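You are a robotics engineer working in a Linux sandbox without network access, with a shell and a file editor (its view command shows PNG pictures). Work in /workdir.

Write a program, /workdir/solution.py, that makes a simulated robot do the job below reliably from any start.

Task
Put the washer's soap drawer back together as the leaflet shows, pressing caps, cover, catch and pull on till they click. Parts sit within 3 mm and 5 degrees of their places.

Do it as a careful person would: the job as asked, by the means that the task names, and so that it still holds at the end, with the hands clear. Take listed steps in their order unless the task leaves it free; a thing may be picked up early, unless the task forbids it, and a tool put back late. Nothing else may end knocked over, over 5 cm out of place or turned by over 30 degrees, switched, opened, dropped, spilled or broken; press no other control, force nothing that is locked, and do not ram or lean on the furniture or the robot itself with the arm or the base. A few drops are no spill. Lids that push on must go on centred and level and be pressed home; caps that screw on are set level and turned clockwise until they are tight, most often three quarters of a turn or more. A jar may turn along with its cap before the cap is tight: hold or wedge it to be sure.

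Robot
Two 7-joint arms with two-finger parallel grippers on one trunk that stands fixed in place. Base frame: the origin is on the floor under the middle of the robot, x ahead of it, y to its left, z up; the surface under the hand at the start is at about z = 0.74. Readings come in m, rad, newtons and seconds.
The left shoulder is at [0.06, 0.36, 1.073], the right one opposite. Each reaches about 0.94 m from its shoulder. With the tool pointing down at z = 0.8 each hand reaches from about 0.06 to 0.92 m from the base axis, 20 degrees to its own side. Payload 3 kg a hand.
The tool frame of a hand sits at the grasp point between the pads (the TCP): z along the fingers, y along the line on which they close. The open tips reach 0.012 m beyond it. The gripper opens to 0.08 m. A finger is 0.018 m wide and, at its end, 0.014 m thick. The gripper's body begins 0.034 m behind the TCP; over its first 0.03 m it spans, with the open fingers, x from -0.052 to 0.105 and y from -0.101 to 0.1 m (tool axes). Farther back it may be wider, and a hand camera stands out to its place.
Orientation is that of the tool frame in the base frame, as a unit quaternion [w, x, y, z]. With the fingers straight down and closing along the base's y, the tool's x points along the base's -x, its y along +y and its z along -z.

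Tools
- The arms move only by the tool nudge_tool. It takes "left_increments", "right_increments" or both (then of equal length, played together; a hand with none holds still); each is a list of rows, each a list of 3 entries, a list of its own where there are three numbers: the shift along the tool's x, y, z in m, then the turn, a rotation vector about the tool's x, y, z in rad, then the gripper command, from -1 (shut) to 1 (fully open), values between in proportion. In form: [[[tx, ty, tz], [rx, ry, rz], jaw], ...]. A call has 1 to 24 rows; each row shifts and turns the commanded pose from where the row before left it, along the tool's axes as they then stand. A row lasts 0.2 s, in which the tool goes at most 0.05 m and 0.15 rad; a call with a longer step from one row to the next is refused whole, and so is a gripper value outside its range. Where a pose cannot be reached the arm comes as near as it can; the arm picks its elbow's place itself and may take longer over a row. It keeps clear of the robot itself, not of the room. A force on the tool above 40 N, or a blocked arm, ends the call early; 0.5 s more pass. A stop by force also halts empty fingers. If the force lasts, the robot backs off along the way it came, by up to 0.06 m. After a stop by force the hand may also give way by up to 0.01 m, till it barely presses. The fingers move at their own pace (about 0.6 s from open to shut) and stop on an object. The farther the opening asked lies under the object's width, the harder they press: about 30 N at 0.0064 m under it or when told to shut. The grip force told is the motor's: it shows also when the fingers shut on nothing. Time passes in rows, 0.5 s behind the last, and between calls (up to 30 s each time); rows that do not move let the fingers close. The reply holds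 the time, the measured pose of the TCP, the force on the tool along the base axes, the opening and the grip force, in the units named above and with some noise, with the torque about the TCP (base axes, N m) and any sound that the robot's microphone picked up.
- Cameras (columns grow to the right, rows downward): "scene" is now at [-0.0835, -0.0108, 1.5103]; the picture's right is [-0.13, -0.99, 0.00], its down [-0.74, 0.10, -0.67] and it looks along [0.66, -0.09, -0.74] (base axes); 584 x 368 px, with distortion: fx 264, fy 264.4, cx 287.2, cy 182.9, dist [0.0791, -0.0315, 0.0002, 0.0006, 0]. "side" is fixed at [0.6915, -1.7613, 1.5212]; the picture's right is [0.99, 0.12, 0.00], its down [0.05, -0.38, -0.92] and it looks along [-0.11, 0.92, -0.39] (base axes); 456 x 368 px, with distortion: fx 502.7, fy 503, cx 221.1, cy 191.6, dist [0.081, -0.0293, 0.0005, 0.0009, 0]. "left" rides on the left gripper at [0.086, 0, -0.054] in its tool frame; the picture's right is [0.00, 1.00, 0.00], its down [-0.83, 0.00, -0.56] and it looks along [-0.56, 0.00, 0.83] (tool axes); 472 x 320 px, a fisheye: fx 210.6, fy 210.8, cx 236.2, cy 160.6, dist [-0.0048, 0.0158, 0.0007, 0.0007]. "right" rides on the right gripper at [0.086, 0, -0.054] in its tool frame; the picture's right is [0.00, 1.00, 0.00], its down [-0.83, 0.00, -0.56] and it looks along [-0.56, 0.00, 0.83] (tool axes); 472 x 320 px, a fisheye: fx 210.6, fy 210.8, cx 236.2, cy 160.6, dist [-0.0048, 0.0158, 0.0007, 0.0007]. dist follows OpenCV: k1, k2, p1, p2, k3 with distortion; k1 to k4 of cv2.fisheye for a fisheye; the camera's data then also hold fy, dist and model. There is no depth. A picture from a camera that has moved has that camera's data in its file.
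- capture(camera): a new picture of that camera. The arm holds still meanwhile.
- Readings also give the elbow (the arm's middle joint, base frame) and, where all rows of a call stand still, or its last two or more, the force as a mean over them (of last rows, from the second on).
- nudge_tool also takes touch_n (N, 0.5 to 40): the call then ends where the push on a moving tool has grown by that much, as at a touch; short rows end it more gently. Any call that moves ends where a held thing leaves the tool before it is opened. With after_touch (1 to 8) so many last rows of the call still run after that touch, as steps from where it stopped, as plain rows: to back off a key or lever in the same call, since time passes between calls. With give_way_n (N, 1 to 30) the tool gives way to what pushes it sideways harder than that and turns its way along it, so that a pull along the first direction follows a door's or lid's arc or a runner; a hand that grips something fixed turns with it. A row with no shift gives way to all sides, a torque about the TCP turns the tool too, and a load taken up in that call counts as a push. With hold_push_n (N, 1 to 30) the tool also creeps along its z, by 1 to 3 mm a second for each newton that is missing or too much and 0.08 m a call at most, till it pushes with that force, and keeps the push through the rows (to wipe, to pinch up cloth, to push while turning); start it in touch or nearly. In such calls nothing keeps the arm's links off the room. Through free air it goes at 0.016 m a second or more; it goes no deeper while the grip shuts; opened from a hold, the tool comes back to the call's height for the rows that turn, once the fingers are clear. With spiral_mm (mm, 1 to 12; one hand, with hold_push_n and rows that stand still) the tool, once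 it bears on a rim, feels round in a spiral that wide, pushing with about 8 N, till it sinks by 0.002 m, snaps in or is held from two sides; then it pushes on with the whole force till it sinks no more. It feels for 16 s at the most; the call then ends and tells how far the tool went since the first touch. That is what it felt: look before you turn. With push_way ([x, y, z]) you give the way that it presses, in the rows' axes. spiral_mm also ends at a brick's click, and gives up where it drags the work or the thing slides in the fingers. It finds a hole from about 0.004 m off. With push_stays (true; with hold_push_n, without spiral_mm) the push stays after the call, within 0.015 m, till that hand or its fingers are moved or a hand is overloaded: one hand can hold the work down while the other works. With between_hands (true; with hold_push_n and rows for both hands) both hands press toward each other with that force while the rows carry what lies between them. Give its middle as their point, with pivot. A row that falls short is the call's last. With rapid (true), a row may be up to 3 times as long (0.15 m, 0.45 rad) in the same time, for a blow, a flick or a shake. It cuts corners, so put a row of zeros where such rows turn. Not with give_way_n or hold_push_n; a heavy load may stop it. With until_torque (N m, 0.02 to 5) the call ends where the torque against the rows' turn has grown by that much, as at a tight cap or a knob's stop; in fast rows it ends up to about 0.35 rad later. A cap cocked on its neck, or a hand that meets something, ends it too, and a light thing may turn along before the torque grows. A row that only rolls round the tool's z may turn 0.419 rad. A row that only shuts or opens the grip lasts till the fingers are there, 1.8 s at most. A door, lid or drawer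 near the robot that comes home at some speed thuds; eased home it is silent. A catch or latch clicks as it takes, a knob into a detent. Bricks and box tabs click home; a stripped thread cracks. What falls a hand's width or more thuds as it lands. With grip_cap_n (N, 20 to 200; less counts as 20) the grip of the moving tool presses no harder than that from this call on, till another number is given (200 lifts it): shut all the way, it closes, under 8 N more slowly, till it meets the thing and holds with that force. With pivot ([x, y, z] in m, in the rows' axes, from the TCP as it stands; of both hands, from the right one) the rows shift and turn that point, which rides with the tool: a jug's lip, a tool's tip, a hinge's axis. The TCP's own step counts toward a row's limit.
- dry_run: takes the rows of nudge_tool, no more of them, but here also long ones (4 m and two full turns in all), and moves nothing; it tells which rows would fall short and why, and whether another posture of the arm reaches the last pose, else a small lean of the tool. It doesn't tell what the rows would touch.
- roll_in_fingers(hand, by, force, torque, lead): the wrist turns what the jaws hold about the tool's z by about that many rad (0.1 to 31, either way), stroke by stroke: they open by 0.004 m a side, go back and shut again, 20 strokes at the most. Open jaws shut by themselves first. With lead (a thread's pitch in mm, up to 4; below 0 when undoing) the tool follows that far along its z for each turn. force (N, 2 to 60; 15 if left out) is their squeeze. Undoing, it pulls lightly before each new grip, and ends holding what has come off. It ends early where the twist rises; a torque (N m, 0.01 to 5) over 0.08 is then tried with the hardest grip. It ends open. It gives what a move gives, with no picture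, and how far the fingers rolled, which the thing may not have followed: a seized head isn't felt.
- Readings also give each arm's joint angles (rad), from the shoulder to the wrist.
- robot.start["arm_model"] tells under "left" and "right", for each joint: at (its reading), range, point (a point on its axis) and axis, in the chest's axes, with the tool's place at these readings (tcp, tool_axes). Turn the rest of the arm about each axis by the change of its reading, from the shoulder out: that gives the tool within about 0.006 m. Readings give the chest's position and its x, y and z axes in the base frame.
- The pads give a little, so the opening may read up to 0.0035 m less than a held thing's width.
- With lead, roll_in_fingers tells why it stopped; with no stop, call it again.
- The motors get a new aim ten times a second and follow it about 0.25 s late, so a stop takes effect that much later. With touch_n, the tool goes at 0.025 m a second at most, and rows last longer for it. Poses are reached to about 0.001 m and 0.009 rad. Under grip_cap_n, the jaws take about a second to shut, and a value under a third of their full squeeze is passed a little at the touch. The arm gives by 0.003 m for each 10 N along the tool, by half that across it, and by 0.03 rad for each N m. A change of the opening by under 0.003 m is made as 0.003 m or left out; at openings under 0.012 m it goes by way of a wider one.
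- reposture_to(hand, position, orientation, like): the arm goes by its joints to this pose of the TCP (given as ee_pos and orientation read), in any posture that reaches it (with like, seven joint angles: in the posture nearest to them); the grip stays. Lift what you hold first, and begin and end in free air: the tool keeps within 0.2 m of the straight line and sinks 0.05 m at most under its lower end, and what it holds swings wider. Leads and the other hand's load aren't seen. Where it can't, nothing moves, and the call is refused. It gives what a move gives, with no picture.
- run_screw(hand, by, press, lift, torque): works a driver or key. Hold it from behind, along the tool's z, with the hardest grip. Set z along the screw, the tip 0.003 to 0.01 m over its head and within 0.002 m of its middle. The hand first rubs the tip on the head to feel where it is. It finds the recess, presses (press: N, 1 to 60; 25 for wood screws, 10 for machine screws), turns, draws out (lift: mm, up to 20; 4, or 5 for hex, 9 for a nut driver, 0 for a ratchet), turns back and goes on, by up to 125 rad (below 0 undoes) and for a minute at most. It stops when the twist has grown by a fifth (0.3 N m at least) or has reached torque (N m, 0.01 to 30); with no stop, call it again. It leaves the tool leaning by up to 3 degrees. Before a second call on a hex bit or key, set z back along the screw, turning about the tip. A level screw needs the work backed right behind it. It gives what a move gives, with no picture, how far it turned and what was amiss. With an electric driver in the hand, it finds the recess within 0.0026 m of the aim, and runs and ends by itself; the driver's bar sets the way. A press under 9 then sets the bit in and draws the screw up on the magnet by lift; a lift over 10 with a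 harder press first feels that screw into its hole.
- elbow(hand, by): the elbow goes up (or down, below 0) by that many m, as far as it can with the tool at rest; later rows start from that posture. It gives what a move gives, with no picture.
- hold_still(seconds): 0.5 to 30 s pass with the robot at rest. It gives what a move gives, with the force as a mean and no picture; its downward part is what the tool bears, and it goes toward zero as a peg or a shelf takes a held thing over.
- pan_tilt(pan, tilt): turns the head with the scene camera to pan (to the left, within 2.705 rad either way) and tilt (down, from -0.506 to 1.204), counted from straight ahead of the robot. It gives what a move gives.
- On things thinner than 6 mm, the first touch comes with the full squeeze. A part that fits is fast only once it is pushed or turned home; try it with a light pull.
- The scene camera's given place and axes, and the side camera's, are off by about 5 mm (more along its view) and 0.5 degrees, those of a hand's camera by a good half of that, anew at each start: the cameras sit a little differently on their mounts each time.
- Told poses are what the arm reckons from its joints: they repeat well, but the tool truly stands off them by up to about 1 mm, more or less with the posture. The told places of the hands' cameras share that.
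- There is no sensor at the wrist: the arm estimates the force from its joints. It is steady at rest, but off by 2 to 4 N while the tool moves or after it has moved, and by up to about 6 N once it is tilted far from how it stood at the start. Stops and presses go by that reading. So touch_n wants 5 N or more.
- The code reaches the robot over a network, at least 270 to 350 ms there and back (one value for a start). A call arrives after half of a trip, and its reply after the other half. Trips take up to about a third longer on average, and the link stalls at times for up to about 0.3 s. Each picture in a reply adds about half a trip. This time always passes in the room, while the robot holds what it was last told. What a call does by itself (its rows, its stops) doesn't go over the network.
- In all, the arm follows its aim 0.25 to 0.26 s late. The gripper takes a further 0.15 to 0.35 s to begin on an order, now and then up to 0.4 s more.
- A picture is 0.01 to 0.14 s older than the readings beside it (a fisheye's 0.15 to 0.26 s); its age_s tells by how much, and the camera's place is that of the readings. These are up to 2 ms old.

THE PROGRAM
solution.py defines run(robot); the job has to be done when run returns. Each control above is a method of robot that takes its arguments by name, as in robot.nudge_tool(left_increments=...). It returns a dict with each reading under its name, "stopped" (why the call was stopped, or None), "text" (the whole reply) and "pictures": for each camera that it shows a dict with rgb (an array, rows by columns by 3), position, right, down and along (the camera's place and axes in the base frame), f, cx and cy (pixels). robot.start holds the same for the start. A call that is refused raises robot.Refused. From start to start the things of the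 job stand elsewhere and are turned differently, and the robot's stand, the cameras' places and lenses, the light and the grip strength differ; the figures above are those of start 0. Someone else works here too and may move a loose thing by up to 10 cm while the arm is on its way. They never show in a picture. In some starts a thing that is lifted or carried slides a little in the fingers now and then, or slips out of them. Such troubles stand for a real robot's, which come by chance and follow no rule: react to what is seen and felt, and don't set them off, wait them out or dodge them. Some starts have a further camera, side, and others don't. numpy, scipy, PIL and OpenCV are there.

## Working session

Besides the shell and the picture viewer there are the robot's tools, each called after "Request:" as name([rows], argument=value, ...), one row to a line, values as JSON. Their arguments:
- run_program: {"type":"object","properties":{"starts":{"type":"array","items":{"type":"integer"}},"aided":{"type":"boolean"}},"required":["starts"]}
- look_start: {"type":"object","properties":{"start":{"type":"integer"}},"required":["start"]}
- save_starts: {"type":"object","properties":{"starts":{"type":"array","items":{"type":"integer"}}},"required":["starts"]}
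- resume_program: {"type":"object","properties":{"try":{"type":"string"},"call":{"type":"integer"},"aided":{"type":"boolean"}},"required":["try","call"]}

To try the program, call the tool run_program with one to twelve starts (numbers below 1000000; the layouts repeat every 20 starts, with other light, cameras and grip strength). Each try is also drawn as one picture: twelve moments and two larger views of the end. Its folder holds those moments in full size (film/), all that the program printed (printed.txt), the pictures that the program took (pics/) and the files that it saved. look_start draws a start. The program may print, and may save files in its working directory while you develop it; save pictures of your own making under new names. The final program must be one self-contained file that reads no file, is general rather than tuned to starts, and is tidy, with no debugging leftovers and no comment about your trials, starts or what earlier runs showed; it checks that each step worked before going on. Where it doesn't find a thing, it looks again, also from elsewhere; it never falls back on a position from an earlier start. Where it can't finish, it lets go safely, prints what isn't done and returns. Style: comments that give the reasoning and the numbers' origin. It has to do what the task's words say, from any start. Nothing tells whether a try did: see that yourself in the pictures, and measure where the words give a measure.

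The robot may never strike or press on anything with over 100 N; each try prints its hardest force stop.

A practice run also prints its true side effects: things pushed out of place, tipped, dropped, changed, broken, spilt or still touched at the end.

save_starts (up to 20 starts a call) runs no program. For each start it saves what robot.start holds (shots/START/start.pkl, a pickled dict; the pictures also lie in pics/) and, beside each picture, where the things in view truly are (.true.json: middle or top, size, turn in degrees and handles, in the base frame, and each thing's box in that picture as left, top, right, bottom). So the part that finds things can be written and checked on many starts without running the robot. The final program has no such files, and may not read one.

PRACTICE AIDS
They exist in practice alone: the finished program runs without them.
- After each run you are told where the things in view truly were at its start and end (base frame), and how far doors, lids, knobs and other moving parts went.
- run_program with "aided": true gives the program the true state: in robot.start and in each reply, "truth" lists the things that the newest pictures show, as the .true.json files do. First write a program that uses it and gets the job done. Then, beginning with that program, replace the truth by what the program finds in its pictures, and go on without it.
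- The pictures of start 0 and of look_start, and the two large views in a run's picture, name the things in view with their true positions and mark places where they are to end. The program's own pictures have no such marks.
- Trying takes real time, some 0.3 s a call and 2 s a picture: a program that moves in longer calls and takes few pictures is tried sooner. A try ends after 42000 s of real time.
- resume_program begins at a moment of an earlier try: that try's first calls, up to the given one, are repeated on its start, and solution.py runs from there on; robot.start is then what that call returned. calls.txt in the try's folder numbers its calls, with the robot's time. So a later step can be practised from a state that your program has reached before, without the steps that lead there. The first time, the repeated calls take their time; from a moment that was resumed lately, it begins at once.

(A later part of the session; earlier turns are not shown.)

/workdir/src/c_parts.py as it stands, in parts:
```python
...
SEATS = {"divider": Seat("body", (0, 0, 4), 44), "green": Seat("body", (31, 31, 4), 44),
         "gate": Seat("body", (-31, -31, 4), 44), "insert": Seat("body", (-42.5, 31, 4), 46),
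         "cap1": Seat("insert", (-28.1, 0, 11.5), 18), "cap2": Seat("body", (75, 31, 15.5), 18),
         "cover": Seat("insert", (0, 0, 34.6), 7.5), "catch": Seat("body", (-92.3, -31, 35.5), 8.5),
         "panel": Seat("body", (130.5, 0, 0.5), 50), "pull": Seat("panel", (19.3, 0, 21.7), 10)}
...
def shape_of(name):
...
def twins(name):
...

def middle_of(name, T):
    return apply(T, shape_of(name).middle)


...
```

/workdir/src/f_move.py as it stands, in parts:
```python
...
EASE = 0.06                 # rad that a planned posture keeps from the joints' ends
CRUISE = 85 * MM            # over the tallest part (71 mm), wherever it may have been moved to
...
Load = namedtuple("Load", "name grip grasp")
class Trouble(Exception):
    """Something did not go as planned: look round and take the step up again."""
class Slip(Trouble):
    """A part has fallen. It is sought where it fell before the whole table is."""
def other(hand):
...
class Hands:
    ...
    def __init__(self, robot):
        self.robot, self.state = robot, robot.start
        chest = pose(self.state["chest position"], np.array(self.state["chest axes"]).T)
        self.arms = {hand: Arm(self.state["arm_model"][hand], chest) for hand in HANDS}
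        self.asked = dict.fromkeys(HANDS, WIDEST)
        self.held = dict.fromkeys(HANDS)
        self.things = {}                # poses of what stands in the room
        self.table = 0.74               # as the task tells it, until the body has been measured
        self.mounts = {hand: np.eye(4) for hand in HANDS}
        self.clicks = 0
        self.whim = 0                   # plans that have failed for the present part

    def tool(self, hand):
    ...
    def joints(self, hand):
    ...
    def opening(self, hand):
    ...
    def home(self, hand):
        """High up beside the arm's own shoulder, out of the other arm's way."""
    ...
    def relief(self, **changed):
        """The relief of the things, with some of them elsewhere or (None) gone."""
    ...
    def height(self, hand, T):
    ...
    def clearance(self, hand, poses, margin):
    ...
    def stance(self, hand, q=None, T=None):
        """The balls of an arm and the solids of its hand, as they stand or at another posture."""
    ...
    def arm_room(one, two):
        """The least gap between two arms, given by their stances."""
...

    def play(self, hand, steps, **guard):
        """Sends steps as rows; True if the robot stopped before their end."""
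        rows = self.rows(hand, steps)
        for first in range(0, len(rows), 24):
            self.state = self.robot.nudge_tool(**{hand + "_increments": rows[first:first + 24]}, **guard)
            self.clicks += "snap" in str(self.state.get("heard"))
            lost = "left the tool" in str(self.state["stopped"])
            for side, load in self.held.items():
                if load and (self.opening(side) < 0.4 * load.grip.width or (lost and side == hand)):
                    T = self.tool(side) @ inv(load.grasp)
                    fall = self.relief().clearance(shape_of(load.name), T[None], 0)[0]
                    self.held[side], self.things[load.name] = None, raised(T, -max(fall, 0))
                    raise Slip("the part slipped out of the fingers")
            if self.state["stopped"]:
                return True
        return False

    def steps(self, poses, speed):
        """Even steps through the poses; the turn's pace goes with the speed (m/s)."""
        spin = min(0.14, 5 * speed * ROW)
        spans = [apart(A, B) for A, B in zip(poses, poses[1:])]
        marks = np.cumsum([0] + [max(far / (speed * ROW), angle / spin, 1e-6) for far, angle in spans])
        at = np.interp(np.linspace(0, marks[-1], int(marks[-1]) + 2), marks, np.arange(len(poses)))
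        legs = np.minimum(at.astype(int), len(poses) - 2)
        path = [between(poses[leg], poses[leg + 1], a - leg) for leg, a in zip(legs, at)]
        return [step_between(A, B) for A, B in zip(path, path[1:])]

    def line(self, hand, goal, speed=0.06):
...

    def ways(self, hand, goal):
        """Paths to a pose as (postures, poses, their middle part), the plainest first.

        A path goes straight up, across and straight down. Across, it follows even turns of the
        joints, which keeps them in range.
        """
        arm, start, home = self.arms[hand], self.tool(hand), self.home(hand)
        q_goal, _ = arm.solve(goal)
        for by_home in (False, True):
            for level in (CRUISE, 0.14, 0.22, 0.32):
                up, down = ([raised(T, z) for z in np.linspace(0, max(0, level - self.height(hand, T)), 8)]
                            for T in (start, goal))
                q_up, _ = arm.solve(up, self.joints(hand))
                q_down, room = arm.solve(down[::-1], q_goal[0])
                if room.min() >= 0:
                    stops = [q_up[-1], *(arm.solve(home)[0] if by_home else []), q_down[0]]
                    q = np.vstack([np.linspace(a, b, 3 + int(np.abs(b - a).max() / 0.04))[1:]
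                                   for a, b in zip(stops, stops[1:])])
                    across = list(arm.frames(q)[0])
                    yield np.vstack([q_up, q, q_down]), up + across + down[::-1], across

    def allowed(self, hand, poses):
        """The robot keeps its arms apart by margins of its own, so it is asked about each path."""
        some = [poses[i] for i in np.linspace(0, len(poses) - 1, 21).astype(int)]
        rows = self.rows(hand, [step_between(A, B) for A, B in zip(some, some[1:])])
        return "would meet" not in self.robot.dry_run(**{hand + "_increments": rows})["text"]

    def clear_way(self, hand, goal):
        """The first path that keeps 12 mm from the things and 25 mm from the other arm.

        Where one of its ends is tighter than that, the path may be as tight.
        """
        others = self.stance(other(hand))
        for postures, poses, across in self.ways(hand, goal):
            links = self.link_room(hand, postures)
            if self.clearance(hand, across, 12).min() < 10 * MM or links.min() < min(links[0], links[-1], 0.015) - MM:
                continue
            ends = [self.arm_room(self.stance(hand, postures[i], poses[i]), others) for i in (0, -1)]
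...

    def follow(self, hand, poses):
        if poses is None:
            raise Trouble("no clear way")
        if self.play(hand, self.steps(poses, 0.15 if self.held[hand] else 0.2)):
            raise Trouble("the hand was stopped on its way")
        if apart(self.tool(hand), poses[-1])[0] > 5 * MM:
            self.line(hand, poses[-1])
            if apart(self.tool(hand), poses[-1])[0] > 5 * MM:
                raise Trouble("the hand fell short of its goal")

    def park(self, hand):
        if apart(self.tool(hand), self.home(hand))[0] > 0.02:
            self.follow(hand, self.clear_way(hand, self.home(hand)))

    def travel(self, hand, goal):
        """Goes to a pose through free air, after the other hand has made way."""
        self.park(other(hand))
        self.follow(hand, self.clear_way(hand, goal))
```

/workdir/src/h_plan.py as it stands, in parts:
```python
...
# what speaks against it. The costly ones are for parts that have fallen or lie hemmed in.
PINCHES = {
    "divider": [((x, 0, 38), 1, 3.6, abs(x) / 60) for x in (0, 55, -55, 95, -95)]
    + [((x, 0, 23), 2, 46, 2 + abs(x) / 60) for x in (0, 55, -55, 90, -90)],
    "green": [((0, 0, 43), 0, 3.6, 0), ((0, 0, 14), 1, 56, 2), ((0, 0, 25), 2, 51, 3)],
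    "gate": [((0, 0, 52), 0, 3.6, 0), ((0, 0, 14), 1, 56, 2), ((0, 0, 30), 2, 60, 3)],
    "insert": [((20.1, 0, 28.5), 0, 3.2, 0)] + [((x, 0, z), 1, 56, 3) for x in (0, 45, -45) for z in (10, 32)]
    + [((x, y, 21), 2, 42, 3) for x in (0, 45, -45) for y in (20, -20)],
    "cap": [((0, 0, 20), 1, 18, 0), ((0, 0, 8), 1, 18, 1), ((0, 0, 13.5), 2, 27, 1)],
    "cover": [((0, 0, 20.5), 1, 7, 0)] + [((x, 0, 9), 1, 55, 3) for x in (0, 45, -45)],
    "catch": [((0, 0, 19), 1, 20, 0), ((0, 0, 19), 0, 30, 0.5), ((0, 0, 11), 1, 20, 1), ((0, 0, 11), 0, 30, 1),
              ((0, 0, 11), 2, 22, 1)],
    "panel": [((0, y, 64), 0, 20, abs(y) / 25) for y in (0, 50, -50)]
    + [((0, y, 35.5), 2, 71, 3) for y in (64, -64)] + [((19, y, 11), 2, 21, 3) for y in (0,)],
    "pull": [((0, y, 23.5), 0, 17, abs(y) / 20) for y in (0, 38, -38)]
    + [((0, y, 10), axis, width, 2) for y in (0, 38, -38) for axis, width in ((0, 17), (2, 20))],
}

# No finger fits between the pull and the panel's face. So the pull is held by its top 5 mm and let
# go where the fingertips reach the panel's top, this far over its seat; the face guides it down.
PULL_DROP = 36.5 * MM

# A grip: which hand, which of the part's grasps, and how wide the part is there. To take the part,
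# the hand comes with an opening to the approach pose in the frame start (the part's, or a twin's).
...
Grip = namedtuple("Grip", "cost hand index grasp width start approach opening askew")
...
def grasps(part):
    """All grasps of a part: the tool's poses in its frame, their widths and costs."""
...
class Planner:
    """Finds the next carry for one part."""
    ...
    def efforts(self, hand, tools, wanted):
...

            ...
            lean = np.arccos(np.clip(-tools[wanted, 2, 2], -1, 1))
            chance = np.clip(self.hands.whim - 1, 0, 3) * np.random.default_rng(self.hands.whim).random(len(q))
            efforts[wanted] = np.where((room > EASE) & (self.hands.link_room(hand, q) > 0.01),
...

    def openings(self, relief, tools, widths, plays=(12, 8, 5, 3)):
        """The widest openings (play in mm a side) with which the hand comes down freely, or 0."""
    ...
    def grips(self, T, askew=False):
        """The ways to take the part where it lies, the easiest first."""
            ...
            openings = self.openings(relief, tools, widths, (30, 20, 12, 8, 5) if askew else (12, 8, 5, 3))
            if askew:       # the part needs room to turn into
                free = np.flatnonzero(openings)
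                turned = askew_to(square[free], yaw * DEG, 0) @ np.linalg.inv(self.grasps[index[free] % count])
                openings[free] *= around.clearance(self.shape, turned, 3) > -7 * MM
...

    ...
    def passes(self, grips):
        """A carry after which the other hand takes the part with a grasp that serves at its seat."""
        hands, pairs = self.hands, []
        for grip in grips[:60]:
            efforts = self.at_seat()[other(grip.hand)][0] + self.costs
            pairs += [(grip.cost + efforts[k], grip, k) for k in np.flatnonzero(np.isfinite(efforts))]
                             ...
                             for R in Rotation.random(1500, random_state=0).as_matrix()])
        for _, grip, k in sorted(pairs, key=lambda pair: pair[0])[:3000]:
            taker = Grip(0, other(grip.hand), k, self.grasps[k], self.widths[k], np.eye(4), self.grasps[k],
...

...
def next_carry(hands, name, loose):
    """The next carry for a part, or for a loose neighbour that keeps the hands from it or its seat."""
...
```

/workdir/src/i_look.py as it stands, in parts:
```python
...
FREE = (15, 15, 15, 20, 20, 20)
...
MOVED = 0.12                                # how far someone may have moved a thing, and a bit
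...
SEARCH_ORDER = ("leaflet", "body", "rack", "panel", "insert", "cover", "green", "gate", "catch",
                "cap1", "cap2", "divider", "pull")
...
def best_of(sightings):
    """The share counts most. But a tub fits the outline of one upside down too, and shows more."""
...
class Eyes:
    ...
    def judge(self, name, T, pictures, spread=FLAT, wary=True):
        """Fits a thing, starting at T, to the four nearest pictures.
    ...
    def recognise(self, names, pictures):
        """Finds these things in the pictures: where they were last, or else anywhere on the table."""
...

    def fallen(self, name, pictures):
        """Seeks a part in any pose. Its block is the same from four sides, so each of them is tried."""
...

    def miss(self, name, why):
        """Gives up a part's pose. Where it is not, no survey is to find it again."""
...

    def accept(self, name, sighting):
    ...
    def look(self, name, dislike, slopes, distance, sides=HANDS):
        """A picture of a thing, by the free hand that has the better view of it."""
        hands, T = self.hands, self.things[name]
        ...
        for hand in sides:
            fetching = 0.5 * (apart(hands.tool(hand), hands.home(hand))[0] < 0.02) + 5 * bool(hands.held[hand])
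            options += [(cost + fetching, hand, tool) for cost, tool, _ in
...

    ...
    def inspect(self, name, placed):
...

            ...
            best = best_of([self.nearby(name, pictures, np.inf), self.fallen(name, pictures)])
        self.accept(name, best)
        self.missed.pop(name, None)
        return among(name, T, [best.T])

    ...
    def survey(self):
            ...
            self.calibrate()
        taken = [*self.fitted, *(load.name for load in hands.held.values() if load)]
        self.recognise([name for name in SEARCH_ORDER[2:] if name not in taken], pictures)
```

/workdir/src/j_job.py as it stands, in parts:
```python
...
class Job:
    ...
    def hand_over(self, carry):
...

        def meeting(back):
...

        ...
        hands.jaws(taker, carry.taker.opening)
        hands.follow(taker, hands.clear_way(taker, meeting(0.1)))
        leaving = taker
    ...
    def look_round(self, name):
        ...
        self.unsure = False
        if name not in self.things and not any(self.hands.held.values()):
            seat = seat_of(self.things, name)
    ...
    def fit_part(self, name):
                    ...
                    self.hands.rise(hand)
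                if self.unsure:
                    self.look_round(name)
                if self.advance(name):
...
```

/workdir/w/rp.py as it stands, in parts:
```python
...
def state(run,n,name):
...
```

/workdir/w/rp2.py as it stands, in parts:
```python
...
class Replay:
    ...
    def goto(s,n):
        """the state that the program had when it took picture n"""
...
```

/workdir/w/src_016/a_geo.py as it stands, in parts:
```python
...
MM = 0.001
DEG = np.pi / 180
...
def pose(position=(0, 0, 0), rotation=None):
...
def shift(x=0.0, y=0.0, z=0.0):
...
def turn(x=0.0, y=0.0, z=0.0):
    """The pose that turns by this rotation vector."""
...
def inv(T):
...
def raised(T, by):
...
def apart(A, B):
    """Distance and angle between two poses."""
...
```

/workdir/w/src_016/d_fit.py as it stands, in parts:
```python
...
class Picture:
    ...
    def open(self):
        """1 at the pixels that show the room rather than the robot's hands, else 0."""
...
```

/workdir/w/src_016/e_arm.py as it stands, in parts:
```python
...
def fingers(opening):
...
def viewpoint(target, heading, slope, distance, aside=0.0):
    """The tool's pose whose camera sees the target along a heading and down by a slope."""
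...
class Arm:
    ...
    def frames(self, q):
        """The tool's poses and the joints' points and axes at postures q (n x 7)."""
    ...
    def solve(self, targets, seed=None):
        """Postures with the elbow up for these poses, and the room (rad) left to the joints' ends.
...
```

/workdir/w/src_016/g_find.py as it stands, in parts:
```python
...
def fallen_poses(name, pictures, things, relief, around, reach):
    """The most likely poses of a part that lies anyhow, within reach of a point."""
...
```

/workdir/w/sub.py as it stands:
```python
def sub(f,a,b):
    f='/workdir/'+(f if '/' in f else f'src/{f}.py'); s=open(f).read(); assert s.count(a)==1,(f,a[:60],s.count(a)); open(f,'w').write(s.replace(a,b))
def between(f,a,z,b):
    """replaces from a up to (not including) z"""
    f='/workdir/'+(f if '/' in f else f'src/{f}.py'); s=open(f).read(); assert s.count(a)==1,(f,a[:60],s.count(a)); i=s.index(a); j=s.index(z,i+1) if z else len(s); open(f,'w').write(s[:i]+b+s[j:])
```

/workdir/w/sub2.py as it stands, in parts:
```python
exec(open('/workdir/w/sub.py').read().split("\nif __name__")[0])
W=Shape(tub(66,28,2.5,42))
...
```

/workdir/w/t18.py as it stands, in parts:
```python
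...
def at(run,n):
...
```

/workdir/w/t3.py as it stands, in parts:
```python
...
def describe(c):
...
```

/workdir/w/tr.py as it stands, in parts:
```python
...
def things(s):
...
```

```bash
cd /workdir && cat > /tmp/e7.py <<'E'
exec(open('/workdir/w/sub.py').read())
between('f_move','''    def ways(self, hand, goal):''','''    def allowed(''','''    def ways(self, hand, goal, detours):
        """Paths to a pose as (postures, poses, their middle part), the plainest first.

        A path goes straight up, across and straight down. Across, it follows even turns of the
        joints, which keeps them in range: directly, by way of home, or by a posture drawn at random.
        """
        arm, start = self.arms[hand], self.tool(hand)
        (q_start, q_goal, q_home), rooms = arm.solve([start, goal, self.home(hand)])
        # The arm's elbow drifts sideways; even turns from there would swing the hand high up.
        if rooms[0] < 0 or abs(q_start[6] - self.joints(hand)[6]) > np.pi:
            q_start = self.joints(hand)
        shares, strays = self.chance.random((detours, 1)), self.chance.normal(0, 0.35, (detours, 7)) * (np.arange(7) != 2)
        drawn = np.clip(q_start + shares * (q_goal - q_start) + strays, *(arm.range + (EASE, -EASE)).T)
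        levels = (CRUISE, 0.14, 0.22, 0.32)
        for vias, level in [*product(([], [q_home]), levels), *(([q], CRUISE) for q in drawn)]:
            up, down = ([raised(T, z) for z in np.linspace(0, max(0, level - self.height(hand, T)), 8)]
                        for T in (start, goal))
            q_up, _ = arm.solve(up, q_start)
            q_down, room = arm.solve(down[::-1], q_goal)
            if room.min() >= 0:
                stops = [q_up[-1], *vias, q_down[0]]
                q = np.vstack([np.linspace(a, b, 3 + int(np.abs(b - a).max() / 0.04))[1:]
                               for a, b in zip(stops, stops[1:])])
                across = list(arm.frames(q)[0])
                yield np.vstack([q_up, q, q_down]), up + across + down[::-1], across

''')
sub('f_move','''    def clear_way(self, hand, goal):''','''    def clear_way(self, hand, goal, detours=0):''')
sub('f_move','''in self.ways(hand, goal):''','''in self.ways(hand, goal, detours):''')
sub('f_move','''        self.clicks = 0
''','''        self.clicks = 0
        self.chance = np.random.default_rng(0)
''')
E
python3 /tmp/e7.py; cat > /tmp/d5.py <<'E'
exec(open('/workdir/w/t18.py').read())
def why(h,hand,goal):
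    ok=[];t=time.time()
    for i in range(5):
        p=h.clear_way(hand,goal,60); ok.append(p and (len(p),round(max(T[2,3] for T in p),2)))
    print('   plain',h.clear_way(hand,goal) is not None,ok,round((time.time()-t)/5,1))
def sim(run,n0,n1):
    R=at(run,n0); h=R.h; m=min(k for k in R.snaps if k>n1); p=R.snaps[m]
    h.held={k:v and Load(v[0],Grip(*v[1]),v[2]) for k,v in p['held'].items()}; h.state=R.last[n1]
    giver=[k for k,v in h.held.items() if v][0]; ld=h.held[giver]; h.things.pop(ld.name,None)
    return R,h,giver,ld
for run,n0,n1 in (('017_start165',100,103),('017_start168',921,925),('017_start168',1014,1017)):
    R,h,giver,ld=sim(run,n0,n1); P=Planner(h,ld.name); c=P.passes([ld.grip]); taker=other(giver)
    print(run,n1,ld.name,'giver at',h.tool(giver)[:3,3],'planned',(c.end@ld.grip.grasp)[:3,3])
    goal=h.tool(giver)@inv(ld.grasp)@c.taker.grasp@shift(z=-0.1); why(h,taker,goal)
R=at('017_start176',1179); h=R.h; ld=h.held['right']; T=h.tool('right')@inv(ld.grasp); h.state=R.last[1184]; h.held={'left':Load('panel',ld.grip,inv(T)@h.tool('left')),'right':None}
print(h.joints('right'),h.joints('left'),h.arm_room(h.stance('left'),h.stance('right'))); why(h,'right',h.home('right')); why(h,'left',h.home('left'))
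R=Replay('017_start168'); R.goto(569); R.h.state=R.last[569]; why(R.h,'left',viewpoint(np.array([.65,.15,1.04]),0,65*DEG,0))
E
python3 /tmp/d5.py
```

```text
017_start165 103 divider giver at [ 0.53 -0.    0.96] planned [ 0.53 -0.    0.96]
   plain False [None, (84, np.float64(1.22)), (84, np.float64(1.04)), (85, np.float64(1.24)), (90, np.float64(1.04))] 1.5
017_start168 925 panel giver at [ 0.53 -0.06  0.95] planned [ 0.53 -0.06  0.95]
   plain False [(87, np.float64(1.04)), (77, np.float64(1.03)), (76, np.float64(1.03)), (84, np.float64(1.03)), (89, np.float64(1.03))] 0.8
017_start168 1017 panel giver at [ 0.54 -0.06  0.97] planned [ 0.58 -0.02  0.95]
   plain False [(75, np.float64(1.03)), (70, np.float64(1.03)), (75, np.float64(1.03)), (69, np.float64(1.03)), (76, np.float64(1.03))] 1.3
[ 2.69  0.61 -1.71  2.73  0.11 -0.14 -1.34] [ 1.19  0.56 -0.92  1.8   1.04  1.64 -1.23] 0.03
   plain False [(85, np.float64(1.1)), None, (71, np.float64(1.02)), (78, np.float64(1.02)), (81, np.float64(1.05))] 1.0
   plain False [None, None, None, None, None] 1.8
   plain True [(28, np.float64(0.97)), (28, np.float64(0.97)), (28, np.float64(0.97)), (28, np.float64(0.97)), (28, np.float64(0.97))] 0.1
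```

```bash
cd /workdir && cat > /tmp/e8.py <<'E'
exec(open('/workdir/w/sub.py').read())
# ---- moves
sub('f_move','''self.joints(hand)[6]) > np.pi:''','''self.joints(hand)[6]) > 2:''')
between('f_move','''    def play(self, hand, steps, **guard):''','''    def steps(''','''    def heed(self, hand, reply):
        """Takes in the reply to a move; True if the move was stopped."""
        self.state = reply
        self.clicks += "snap" in str(reply.get("heard"))
        lost = "left the tool" in str(reply["stopped"])
        for side, load in self.held.items():
            if load and (self.opening(side) < 0.4 * load.grip.width or (lost and side == hand)):
                T = self.tool(side) @ inv(load.grasp)
                fall = self.relief().clearance(shape_of(load.name), T[None], 0)[0]
                self.held[side], self.things[load.name] = None, raised(T, -max(fall, 0))
                raise Slip("the part slipped out of the fingers")
        return bool(reply["stopped"])

    def play(self, hand, steps, **guard):
        """Sends steps as rows; True if the robot stopped before their end."""
        rows = self.rows(hand, steps)
        return any(self.heed(hand, self.robot.nudge_tool(**{hand + "_increments": rows[first:first + 24]}, **guard))
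                   for first in range(0, len(rows), 24))

''')
between('f_move','''    def follow(self, hand, poses):''',None,'''    def follow(self, hand, poses):
        """Goes along a path. An elbow that has sunk on the way is raised, or joints would run out."""
        if self.play(hand, self.steps(poses, 0.15 if self.held[hand] else 0.2)):
            raise Trouble("the hand was stopped on its way")
        arm = self.arms[hand]
        sunk = arm.frames(arm.solve(poses[-1])[0])[1][0, 3, 2] - self.state[hand + "_elbow"][2]
        if sunk > 0.09:
            self.heed(hand, self.robot.elbow(hand=hand, by=float(sunk)))
        if apart(self.tool(hand), poses[-1])[0] > 5 * MM:
            self.line(hand, poses[-1])
            if apart(self.tool(hand), poses[-1])[0] > 5 * MM:
                raise Trouble("the hand fell short of its goal")

    def go(self, hand, goal):
        poses = self.clear_way(hand, goal, detours=150)
        if poses is None:
            raise Trouble("no clear way")
        self.follow(hand, poses)

    def park(self, hand):
        if apart(self.tool(hand), self.home(hand))[0] > 0.02:
            self.go(hand, self.home(hand))

    def travel(self, hand, goal):
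        """Goes to a pose through free air, after the other hand has made way."""
        self.park(other(hand))
        self.go(hand, goal)
''')
sub('j_job','''hands.follow(taker, hands.clear_way(taker, meeting(0.1)))''','''hands.go(taker, meeting(0.1))''')
sub('h_plan','''np.random.default_rng(self.hands.whim).random(len(q))''','''self.hands.chance.random(len(q))''')
# ---- no survey with a load
sub('j_job','''                if self.unsure:
''','''                if self.unsure and not any(self.hands.held.values()):       # a part is not swung about on high
''')
sub('j_job','''if name not in self.things and not any(self.hands.held.values()):''','''if name not in self.things:''')
sub('i_look','''        taken = [*self.fitted, *(load.name for load in hands.held.values() if load)]
        self.recognise([name for name in SEARCH_ORDER[2:] if name not in taken], pictures)''','''        self.recognise([name for name in SEARCH_ORDER[2:] if name not in self.fitted], pictures)''')
sub('i_look',''' < 0.02) + 5 * bool(hands.held[hand])''',''' < 0.02)''')
sub('i_look','''"""A picture of a thing, by the free hand that''','''"""A picture of a thing, by the hand that''')
# ---- look-alikes
sub('c_parts','''def middle_of(name, T):''','''def likenesses(name):
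    """Turns after which a part looks much the same: half ones, and quarters where two sides are alike."""
    lo, hi = shape_of(name).block
    block, turns = shift(*(lo + hi) / 2), []
    for axis in range(3):
        a, b = np.delete(hi - lo, axis)
        for angle in (90, 180, 270) if abs(a - b) < 0.1 * (a + b) else (180,):
            T = block @ turn(*angle * DEG * np.eye(3)[axis]) @ inv(block)
            if all(apart(T, B @ twin)[1] > 0.1 for B in [np.eye(4), *turns] for twin in twins(name)):
                turns.append(T)
    return turns


def middle_of(name, T):''')
between('i_look','''    def fallen(self, name, pictures):''','''    def miss(''','''    def turned(self, name, T, pictures):
        """The best fit of a part in the same place as at T, but turned another way."""
        return best_of(self.judge(name, T @ likeness, pictures, FREE) for likeness in likenesses(name))

    def fallen(self, name, pictures):
        """Seeks a part in any pose."""
        others = {n: T for n, T in self.things.items() if n != name}
        poses = fallen_poses(name, pictures, others, self.hands.relief(**{name: None}),
                             middle_of(name, self.things[name]), MOVED)
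        return best_of(best_of([self.judge(name, T, pictures, FREE), self.turned(name, T, pictures)]) for T in poses)

''')
sub('i_look','''        self.accept(name, best)
''','''        if best.T is not None and not seated:
            best = best_of([best, self.turned(name, best.T, pictures)])
        self.accept(name, best)
''')
# ---- planner
between('h_plan','''PINCHES = {''','''
# No finger fits''','''PINCHES = {
    "divider": [((x, 0, 38), 1, 3.6, abs(x) / 60) for x in (0, 55, -55, 95, -95)]
    + [((x, 0, z), axis, width, 2 + abs(x) / 60) for x in (0, 55, -55, 90, -90)
       for z, axis, width in ((23, 2, 46), (8, 1, 3.6))],
    "green": [((0, 0, 43), 0, 3.6, 0), ((0, 0, 14), 1, 56, 2), ((0, 0, 25), 2, 51, 3), ((0, 0, 8), 0, 3.6, 2)]
    + [((0, y, z), 0, 3.6, 2) for y in (21, -21) for z in (8, 25, 43)],
    "gate": [((0, 0, 52), 0, 3.6, 0), ((0, 0, 14), 1, 56, 2), ((0, 0, 30), 2, 60, 3), ((0, 0, 8), 0, 3.6, 2)]
    + [((0, y, z), 0, 3.6, 2) for y in (21, -21) for z in (8, 22, 36)],
    "insert": [((20.1, 0, 28.5), 0, 3.2, 0)] + [((x, 0, z), 1, 56, 3) for x in (0, 50, -50) for z in (10, 32)]
    + [((x, y, 21), 2, 42, 3) for x in (0, 50, -50) for y in (20, -20)]
    + [((x, y, 34), 1, 2.7, 3) for x in (0, 45, -45) for y in (26.8, -26.8)],
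    "cap": [((0, 0, 20), 1, 18, 0), ((0, 0, 8), 1, 18, 1), ((0, 0, 13.5), 2, 27, 1), ((7, 0, 13.5), 2, 27, 3)],
    "cover": [((0, 0, 20.5), 1, 7, 0)] + [((x, 0, 9), 1, 55, 3) for x in (0, 45, -45)]
    + [((x, y, 9), 2, 3, 3) for x in (40, -40) for y in (21, -21)],
    "catch": [((0, 0, 19), 1, 20, 0), ((0, 0, 19), 0, 30, 0.5), ((0, 0, 11), 1, 20, 1), ((0, 0, 11), 0, 30, 1),
              ((0, 0, 11), 2, 22, 1)] + [((x, 0, 11), axis, width, 3) for x in (9, -9) for axis, width in ((1, 20), (2, 22))],
    "panel": [((0, y, 64), 0, 20, abs(y) / 25) for y in (0, 50, -50)] + [((19, 0, 11), 2, 21, 3)]
    + [((0, y, z), axis, width, 3) for y in (64, -64) for z, axis, width in ((35.5, 2, 71), (35.5, 0, 20), (8, 0, 20))],
    "pull": [((0, y, 23.5), 0, 17, abs(y) / 20) for y in (0, 38, -38)]
    + [((0, y, 10), axis, width, 2) for y in (0, 38, -38) for axis, width in ((0, 17), (2, 20))],
}
''')
sub('h_plan','''            if askew:       # the part needs room to turn into
                free = np.flatnonzero(openings)
''','''            if askew:       # the jaws need room to close in, and the part to turn into
                for width, play in product(np.unique(widths), (0, 10)):
                    wide = (widths == width) & (openings > width + 2 * play * MM)
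                    openings[wide] *= around.clearance(fingers(width + 2 * play * MM), tools[wide], 0) > 0
                free = np.flatnonzero(openings)
''')
sub('h_plan','''        for grip in grips[:60]:
''','''        for grip in grips[:300]:
''')
sub('h_plan','''key=lambda pair: pair[0])[:3000]:''','''key=lambda pair: pair[0])[:20000]:''')
E
python3 /tmp/e8.py; cat > /tmp/d1.py <<'E'
exec(open('/workdir/w/t18.py').read())
for k in PINCHES: t=time.time(); print(k,len(grasps(k)[0]),len(likenesses(k)),round(time.time()-t,1),end='; ')
print()
exec(open('/workdir/w/t3.py').read().split("class R: pass")[1].split("if __name__")[0])
for run,n,name in (('017_start165',367,'insert'),('017_start170',131,'green'),('017_start176',433,'cap1'),('017_start179',181,'gate'),('017_start170',854,'catch')):
    R=at(run,n); t=time.time()
    try: c=next_carry(R.h,name,[k for k in SEATS if k in R.h.things and k not in R.E.fitted]); print(run,c.name,describe(c),c.grip.grasp[:3,3]*1e3,c.grip.width,c.grip.opening,round(time.time()-t))
    except Trouble: P=Planner(R.h,name); print(run,name,'FAIL',len(P.grips(R.h.things[name])),len(P.grips(R.h.things[name],True)),round(time.time()-t))
E
python3 /tmp/d1.py
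```

```text
divider 964 1 1.3; green 1138 3 0.4; gate 1114 1 0.6; insert 984 3 1.7; cap 1428 1 0.3; cover 348 1 0.5; catch 2636 3 0.9; panel 652 3 0.8; pull 846 3 0.3; 
017_start165 insert FAIL 158 193 39
017_start170 green FAIL 0 0 4
017_start176 cap1 FAIL 22 0 7
017_start179 gate FAIL 0 0 3
017_start170 catch FAIL 0 0 4
```

```bash
cd /workdir && ls && wc -l src/*.py && ls w | head -80 && cat /tmp/d1.py
```

```text
pics
runs
shots
solution.py
src
start0
w
    88 src/a_geo.py
   179 src/b_shape.py
   138 src/c_parts.py
   300 src/d_fit.py
   106 src/e_arm.py
   258 src/f_move.py
   191 src/g_find.py
   279 src/h_plan.py
   365 src/i_look.py
   295 src/j_job.py
  2199 total
base0.py
build.py
cal12.pkl
calls.py
cam.py
capend.py
ddrop.py
dlog.py
dtrace.py
fits.py
hv.py
layouts.pkl
layouts.py
leaf.png
leaf.py
lib.py
m.png
m1.png
m2.png
m3.png
meas.py
meas2.py
mont.py
ov.py
plan_view.py
poses12.pkl
rel_new1.pkl
rel_new2.pkl
rel_old.pkl
rel_p1.pkl
rel_p2.pkl
rp.py
rp2.py
scenes0.png
scenes1.png
seated.py
show.py
src_014
src_016
sub.py
sub2.py
sum.py
sv.py
t1.py
t10.py
t11.py
t12.py
t13.py
t14.py
t15.py
t15.sh
t15s.py
t16.py
t17.py
t18.py
t2.py
t3.py
t4.py
t5.py
t5.sh
t6.py
t7.py
t8.py
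t9.py
tr.py
track.py
x_aided.py
x_survey.py
exec(open('/workdir/w/t18.py').read())
for k in PINCHES: t=time.time(); print(k,len(grasps(k)[0]),len(likenesses(k)),round(time.time()-t,1),end='; ')
print()
exec(open('/workdir/w/t3.py').read().split("class R: pass")[1].split("if __name__")[0])
for run,n,name in (('017_start165',367,'insert'),('017_start170',131,'green'),('017_start176',433,'cap1'),('017_start179',181,'gate'),('017_start170',854,'catch')):
    R=at(run,n); t=time.time()
    try: c=next_carry(R.h,name,[k for k in SEATS if k in R.h.things and k not in R.E.fitted]); print(run,c.name,describe(c),c.grip.grasp[:3,3]*1e3,c.grip.width,c.grip.opening,round(time.time()-t))
    except Trouble: P=Planner(R.h,name); print(run,name,'FAIL',len(P.grips(R.h.things[name])),len(P.grips(R.h.things[name],True)),round(time.time()-t))
```

```bash
cd /workdir && cat src/h_plan.py
```

```text
# ----------------------------------------------------------------------------
# Choosing grasps, and how a part gets from where it lies to its seat.
# ----------------------------------------------------------------------------

# Where the pads' middle may go (mm), along which axis they close, how thick the part is there, and
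# what speaks against it. The costly ones are for parts that have fallen or lie hemmed in.
PINCHES = {
    "divider": [((x, 0, 38), 1, 3.6, abs(x) / 60) for x in (0, 55, -55, 95, -95)]
    + [((x, 0, z), axis, width, 2 + abs(x) / 60) for x in (0, 55, -55, 90, -90)
       for z, axis, width in ((23, 2, 46), (8, 1, 3.6))],
    "green": [((0, 0, 43), 0, 3.6, 0), ((0, 0, 14), 1, 56, 2), ((0, 0, 25), 2, 51, 3), ((0, 0, 8), 0, 3.6, 2)]
    + [((0, y, z), 0, 3.6, 2) for y in (21, -21) for z in (8, 25, 43)],
    "gate": [((0, 0, 52), 0, 3.6, 0), ((0, 0, 14), 1, 56, 2), ((0, 0, 30), 2, 60, 3), ((0, 0, 8), 0, 3.6, 2)]
    + [((0, y, z), 0, 3.6, 2) for y in (21, -21) for z in (8, 22, 36)],
    "insert": [((20.1, 0, 28.5), 0, 3.2, 0)] + [((x, 0, z), 1, 56, 3) for x in (0, 50, -50) for z in (10, 32)]
    + [((x, y, 21), 2, 42, 3) for x in (0, 50, -50) for y in (20, -20)]
    + [((x, y, 34), 1, 2.7, 3) for x in (0, 45, -45) for y in (26.8, -26.8)],
    "cap": [((0, 0, 20), 1, 18, 0), ((0, 0, 8), 1, 18, 1), ((0, 0, 13.5), 2, 27, 1), ((7, 0, 13.5), 2, 27, 3)],
    "cover": [((0, 0, 20.5), 1, 7, 0)] + [((x, 0, 9), 1, 55, 3) for x in (0, 45, -45)]
    + [((x, y, 9), 2, 3, 3) for x in (40, -40) for y in (21, -21)],
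    "catch": [((0, 0, 19), 1, 20, 0), ((0, 0, 19), 0, 30, 0.5), ((0, 0, 11), 1, 20, 1), ((0, 0, 11), 0, 30, 1),
              ((0, 0, 11), 2, 22, 1)] + [((x, 0, 11), axis, width, 3) for x in (9, -9) for axis, width in ((1, 20), (2, 22))],
    "panel": [((0, y, 64), 0, 20, abs(y) / 25) for y in (0, 50, -50)] + [((19, 0, 11), 2, 21, 3)]
    + [((0, y, z), axis, width, 3) for y in (64, -64) for z, axis, width in ((35.5, 2, 71), (35.5, 0, 20), (8, 0, 20))],
    "pull": [((0, y, 23.5), 0, 17, abs(y) / 20) for y in (0, 38, -38)]
    + [((0, y, 10), axis, width, 2) for y in (0, 38, -38) for axis, width in ((0, 17), (2, 20))],
}

# No finger fits between the pull and the panel's face. So the pull is held by its top 5 mm and let
# go where the fingertips reach the panel's top, this far over its seat; the face guides it down.
PULL_DROP = 36.5 * MM

# A grip: which hand, which of the part's grasps, and how wide the part is there. To take the part,
# the hand comes with an opening to the approach pose in the frame start (the part's, or a twin's).
# Where that is askew to the grasp, the closing pads turn the part square.
Grip = namedtuple("Grip", "cost hand index grasp width start approach opening askew")

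# A carry ends with the part at its seat ("seat"), on the table ("table") or in the air ("pass"),
# where the other hand takes it over.
Carry = namedtuple("Carry", "name grip goal end taker", defaults=[None])


@lru_cache(None)
def grasps(part):
    """All grasps of a part: the tool's poses in its frame, their widths and costs."""
    shape, rows = SHAPES[part], []
    pad = np.mgrid[-8.5:9, 0:1, -4.5:12].reshape(3, -1).T * MM          # a point for each square mm
    for point, axis, width, cost in PINCHES[part]:
        for y in (np.eye(3)[axis], -np.eye(3)[axis]):
            z = np.eye(3)[0] if axis == 2 else -np.eye(3)[2]
            for pitch in range(-180, 180, 15 if cost > 1 else 5):
                for back in (0, 4, 8):
                    T = pose(np.array(point) * MM, np.c_[np.cross(y, z), y, z]) @ turn(y=pitch * DEG)
                    T = T @ shift(z=-PAD - back * MM)
                    touching = min(np.sum(shape.distance(apply(T @ shift(y=side * (width / 2 - 0.7) * MM), pad)) < 0)
                                   for side in (-1, 1))
                    if (touching >= 30 and shape.nearest(apply(T, fingers((width + 6) * MM).skin), FAR) > 1 * MM
                            and PALM.nearest(apply(inv(T), shape.skin), FAR) > 4 * MM):
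                        rows.append((T, width * MM, cost + 0.1 * back + 20 / touching))
    return [np.array(column) for column in zip(*rows)]


def askew_to(tools, yaw, roll):
    """Tool poses turned about their pads: round the upright, and so that one finger dips."""
    pads = tools[..., :3, 3] + PAD * tools[..., :3, 2]
    axes = unit(np.cross(tools[..., :3, 1], (0, 0, 1)))
    R = turn(z=yaw)[:3, :3] @ Rotation.from_rotvec(roll * axes).as_matrix()
    turned = tools.copy()
    turned[:, :3, :3] = R @ tools[:, :3, :3]
    turned[:, :3, 3] = pads - PAD * turned[:, :3, 2]
    return turned


def squared(grip, grasp):
    """A grasp as the closed pads make it: they centre the part between them and square it up."""
    return nudged(grip.grasp, step_between(grip.grasp, grasp) * [1, 0, 1, 0, 1, 0])


class Planner:
    """Finds the next carry for one part."""

    def __init__(self, hands, name):
        self.hands, self.name, self.shape = hands, name, shape_of(name)
        self.grasps, self.widths, self.costs = grasps(kind(name))
        self.finals = None

    def efforts(self, hand, tools, wanted):
        """How awkward the wanted ones of these poses are; infinite for the rest and out of reach.

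        After repeated failures chance has a say, so that the same plan is not tried for ever.
        """
        efforts = np.full(len(tools), np.inf)
        if wanted.any():
            q, room = self.hands.arms[hand].solve(tools[wanted])
            lean = np.arccos(np.clip(-tools[wanted, 2, 2], -1, 1))
            chance = np.clip(self.hands.whim - 1, 0, 3) * self.hands.chance.random(len(q))
            efforts[wanted] = np.where((room > EASE) & (self.hands.link_room(hand, q) > 0.01),
                                       3 * lean + 4 * np.maximum(0.4 - room, 0) + 0.7 * chance, np.inf)
        return efforts

    def openings(self, relief, tools, widths, plays=(12, 8, 5, 3)):
        """The widest openings (play in mm a side) with which the hand comes down freely, or 0."""
        openings = np.zeros(len(tools))
        left = tools[:, 2, 2] < -0.4
        left[left] = PALM.lowest(tools[left]) > self.hands.table + 4 * MM
        left[left] = relief.clearance(PALM, tools[left], 5) > 4 * MM
        for play in plays:
            for width in np.unique(widths[left]):
                opening, some = np.clip(width + 2 * play * MM, NARROWEST, WIDEST), left & (widths == width)
                some[some] = relief.clearance(fingers(opening), tools[some], 1) > 0.8 * MM
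                openings[some], left[some] = opening, False
        return openings

    def grips(self, T, askew=False):
        """The ways to take the part where it lies, the easiest first."""
        starts, count = T @ twins(self.name), len(self.grasps)
        square = (starts[:, None] @ self.grasps).reshape(-1, 4, 4)
        index = np.flatnonzero(square[:, 2, 2] < -0.4)
        square, best = square[index], {}
        relief, around = (self.hands.relief(**{self.name: there}) for there in (T, None))
        for yaw, roll in [(y, r) for y in range(-60, 61, 20) for r in (0, 12, -12, 24, -24)] if askew else [(0, 0)]:
            tools, widths = askew_to(square, yaw * DEG, roll * DEG), self.widths[index % count]
            openings = self.openings(relief, tools, widths, (30, 20, 12, 8, 5) if askew else (12, 8, 5, 3))
            if askew:       # the jaws need room to close in, and the part to turn into
                for width, play in product(np.unique(widths), (0, 10)):
                    wide = (widths == width) & (openings > width + 2 * play * MM)
                    openings[wide] *= around.clearance(fingers(width + 2 * play * MM), tools[wide], 0) > 0
                free = np.flatnonzero(openings)
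                turned = askew_to(square[free], yaw * DEG, 0) @ np.linalg.inv(self.grasps[index[free] % count])
                openings[free] *= around.clearance(self.shape, turned, 3) > -7 * MM
            for hand in HANDS:
                costs = (self.efforts(hand, tools, openings > 0) + self.costs[index % count]
                         + 0.03 * abs(yaw) + 0.05 * abs(roll) + 0.3 * (openings < widths + 12 * MM))
                for i in np.flatnonzero(np.isfinite(costs)):
                    start, k = starts[index[i] // count], index[i] % count
                    if (hand, k) not in best or costs[i] < best[hand, k].cost:
                        best[hand, k] = Grip(costs[i], hand, k, self.grasps[k], widths[i], start,
                                             inv(start) @ tools[i], openings[i], askew)
        return sorted(best.values(), key=lambda grip: grip.cost)

    def at_seat(self):
        """For each hand and grasp, the effort of holding the part at its seat and the pose for it."""
        if self.finals is None:
            seat = raised(seat_of(self.hands.things, self.name), PULL_DROP * (self.name == "pull"))
            ends = (seat @ twins(self.name))[::2 if kind(self.name) == "cap" else 1]
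            tools = (ends[:, None] @ self.grasps).reshape(-1, 4, 4)
            relief = self.hands.relief(**{self.name: seat})
            free = self.openings(relief, tools, np.tile(self.widths, len(ends)), (3,)) > 0
            efforts = {hand: self.efforts(hand, tools, free).reshape(len(ends), -1) for hand in HANDS}
            self.finals = {hand: (table.min(0), ends[table.argmin(0)]) for hand, table in efforts.items()}
        return self.finals

    def direct(self, grips):
        finals = self.at_seat()
        costs = [np.inf if grip.askew else grip.cost + finals[grip.hand][0][grip.index] for grip in grips]
        if not np.isfinite(costs).any():
            return None
        grip = grips[np.argmin(costs)]
        return Carry(self.name, grip, "seat", finals[grip.hand][1][grip.index])

    def spots(self):
        """Two free places on the table near the robot, where both hands reach."""
        hands = self.hands
        grid = np.array([(x, y, hands.table + 0.004) for x in np.arange(0.38, 0.69, 0.02)
                         for y in np.arange(-0.4, 0.41, 0.02)])
        free = np.min([shape_of(name).distance(apply(inv(T), grid))
                       for name, T in hands.things.items() if name != self.name], 0) - self.shape.size / 2
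        merit = np.minimum(free, 0.12) - 0.2 * np.hypot(grid[:, 0] - 0.48, 0.7 * grid[:, 1])
        for _ in range(2):
            spot = grid[np.argmax(merit)]
            merit[np.linalg.norm(grid - spot, axis=1) < 0.15] = -np.inf
            yield shift(*spot[:2], hands.table)

    def relays(self, grips, rest):
        """Carries that lay the part on a free spot in this way, with the pose it comes to rest in.

        To be turned over it may be set down up to 15 degrees aslant; it rights itself from that.
        """
        relief, tilts = self.hands.relief(**{self.name: None}), (0, 5, -5, 10, -10, 15, -15)
        if grips[0].start[2, :3] @ rest[2, :3] > 0.95:
            grips, tilts = grips[:100], (0,)
        held, widths, costs, hands = (np.array([getattr(grip, field) for grip in grips])
                                      for field in ("grasp", "width", "cost", "hand"))
        for spot in self.spots():
            found = []
            for yaw in range(0, 360, 30):
                T = spot @ turn(z=yaw * DEG) @ rest
                if relief.clearance(self.shape, T[None], 10)[0] < -1 * MM:
                    continue
                tools = np.vstack([T @ held @ turn(y=tilt * DEG) for tilt in tilts])
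                ends = tools @ np.tile(np.linalg.inv(held), (len(tilts), 1, 1))
                tools[:, 2, 3] += self.hands.table - self.shape.lowest(ends)
                free = self.openings(relief, tools, np.tile(widths, len(tilts)), (4,)) > 0
                total = np.min([self.efforts(hand, tools, free & np.tile(hands == hand, len(tilts)))
                                for hand in HANDS], 0) + (costs + 0.1 * np.abs(tilts)[:, None]).ravel()
                i = np.argmin(total)
                if np.isfinite(total[i]):
                    grip = grips[i % len(grips)]
                    found.append((total[i], yaw, Carry(self.name, grip, "table", tools[i] @ inv(grip.grasp)), T))
            yield from ((carry, T) for _, _, carry, T in islice(sorted(found), 0, 9, 3))

    def passes(self, grips):
        """A carry after which the other hand takes the part with a grasp that serves at its seat."""
        hands, pairs = self.hands, []
        for grip in grips[:300]:
            efforts = self.at_seat()[other(grip.hand)][0] + self.costs
            pairs += [(grip.cost + efforts[k], grip, k) for k in np.flatnonzero(np.isfinite(efforts))]
        middle = shift(0.52, 0, hands.table + 0.22)
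        meetings = np.array([middle @ pose(rotation=R) @ shift(*-self.shape.middle)
                             for R in Rotation.random(1500, random_state=0).as_matrix()])
        for _, grip, k in sorted(pairs, key=lambda pair: pair[0])[:20000]:
            taker = Grip(0, other(grip.hand), k, self.grasps[k], self.widths[k], np.eye(4), self.grasps[k],
                         self.widths[k] + 20 * MM, False)
            solids = [[(PALM, g.grasp), (fingers(g.width + 20 * MM), g.grasp)] for g in (grip, taker)]
            if any(gap(a, A, b, B, FAR) < 20 * MM for a, A in solids[0] for b, B in solids[1]):
                continue
            tools = [meetings @ g.grasp for g in (grip, taker)]
            total = np.where(np.maximum(tools[0][:, 2, 2], tools[1][:, 2, 2]) < -0.1, 0, np.inf)
            for g, poses in zip((grip, taker), tools):
                for back in (0, 0.1):
                    total += self.efforts(g.hand, poses @ shift(z=-back), np.isfinite(total)) ** 2
            for i in np.argsort(total)[:np.isfinite(total).sum()]:
                arms = [hands.arms[g.hand].balls(hands.arms[g.hand].solve(poses[i])[0])[0]
                        for g, poses in zip((grip, taker), tools)]
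                if hands.arm_room(*((balls, [(PALM, poses[i])]) for balls, poses in zip(arms, tools))) > 19 * MM:
                    return Carry(self.name, grip, "pass", meetings[i], taker)
        return None

    def route(self, grips, relays):
        """The first carry of a way to the seat with up to so many stops on the table."""
        carry = grips and self.direct(grips)
        if carry or not grips:
            return carry
        usable = [rest for rest in rests(kind(self.name)) if relays > 1 or (relays and rest[2, 2] > 0.99)]
        for rest in sorted(usable, key=lambda rest: -rest[2, :3] @ (grips[0].start[2, :3] + (0, 0, 1.5))):
            for carry, T in self.relays(grips, rest):
                if self.route(self.grips(T), relays - 1):
                    return carry
        return self.passes(grips) if relays and self.shape.size > 0.06 else None

    def toward_seat(self, grips):
        if any(np.isfinite(efforts).any() for efforts, _ in self.at_seat().values()):
            return self.route(grips, 1) or self.route(grips, 2)
        return None

    def aside(self, grips):
        """A carry that merely puts the part out of the way: if possible as it stood, else as it hangs."""
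        if not grips:
            return None
        usual = sorted(rests(kind(self.name)), key=lambda rest: -rest[2, :3] @ grips[0].start[2, :3])
        hanging = standing(self.shape, DOWN @ inv(grips[0].grasp))
        return next((carry for rest in usual + [hanging] for carry, _ in self.relays(grips, rest)), None)


def next_carry(hands, name, loose):
    """The next carry for a part, or for a loose neighbour that keeps the hands from it or its seat."""
    things = hands.things

    def plan():
        planner = Planner(hands, name)
        return (planner.toward_seat(planner.grips(things[name]))
                or planner.toward_seat(planner.grips(things[name], askew=True)))

    carry = plan()
    if carry:
        return carry
    gaps = {n: min(gap(shape_of(name), T, shape_of(n), things[n], 0.15) for T in (things[name], seat_of(things, name)))
            for n in loose if n != name}
    neighbours = {n: things.pop(n) for n in sorted(gaps, key=gaps.get) if gaps[n] < 0.15}
    helps = neighbours and plan()
    things.update(neighbours)
    for neighbour in neighbours if helps else ():
        planner = Planner(hands, neighbour)
        carry = planner.aside(planner.grips(things[neighbour]))
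        if carry:
            return carry
    raise Trouble("no grasp within reach")
```

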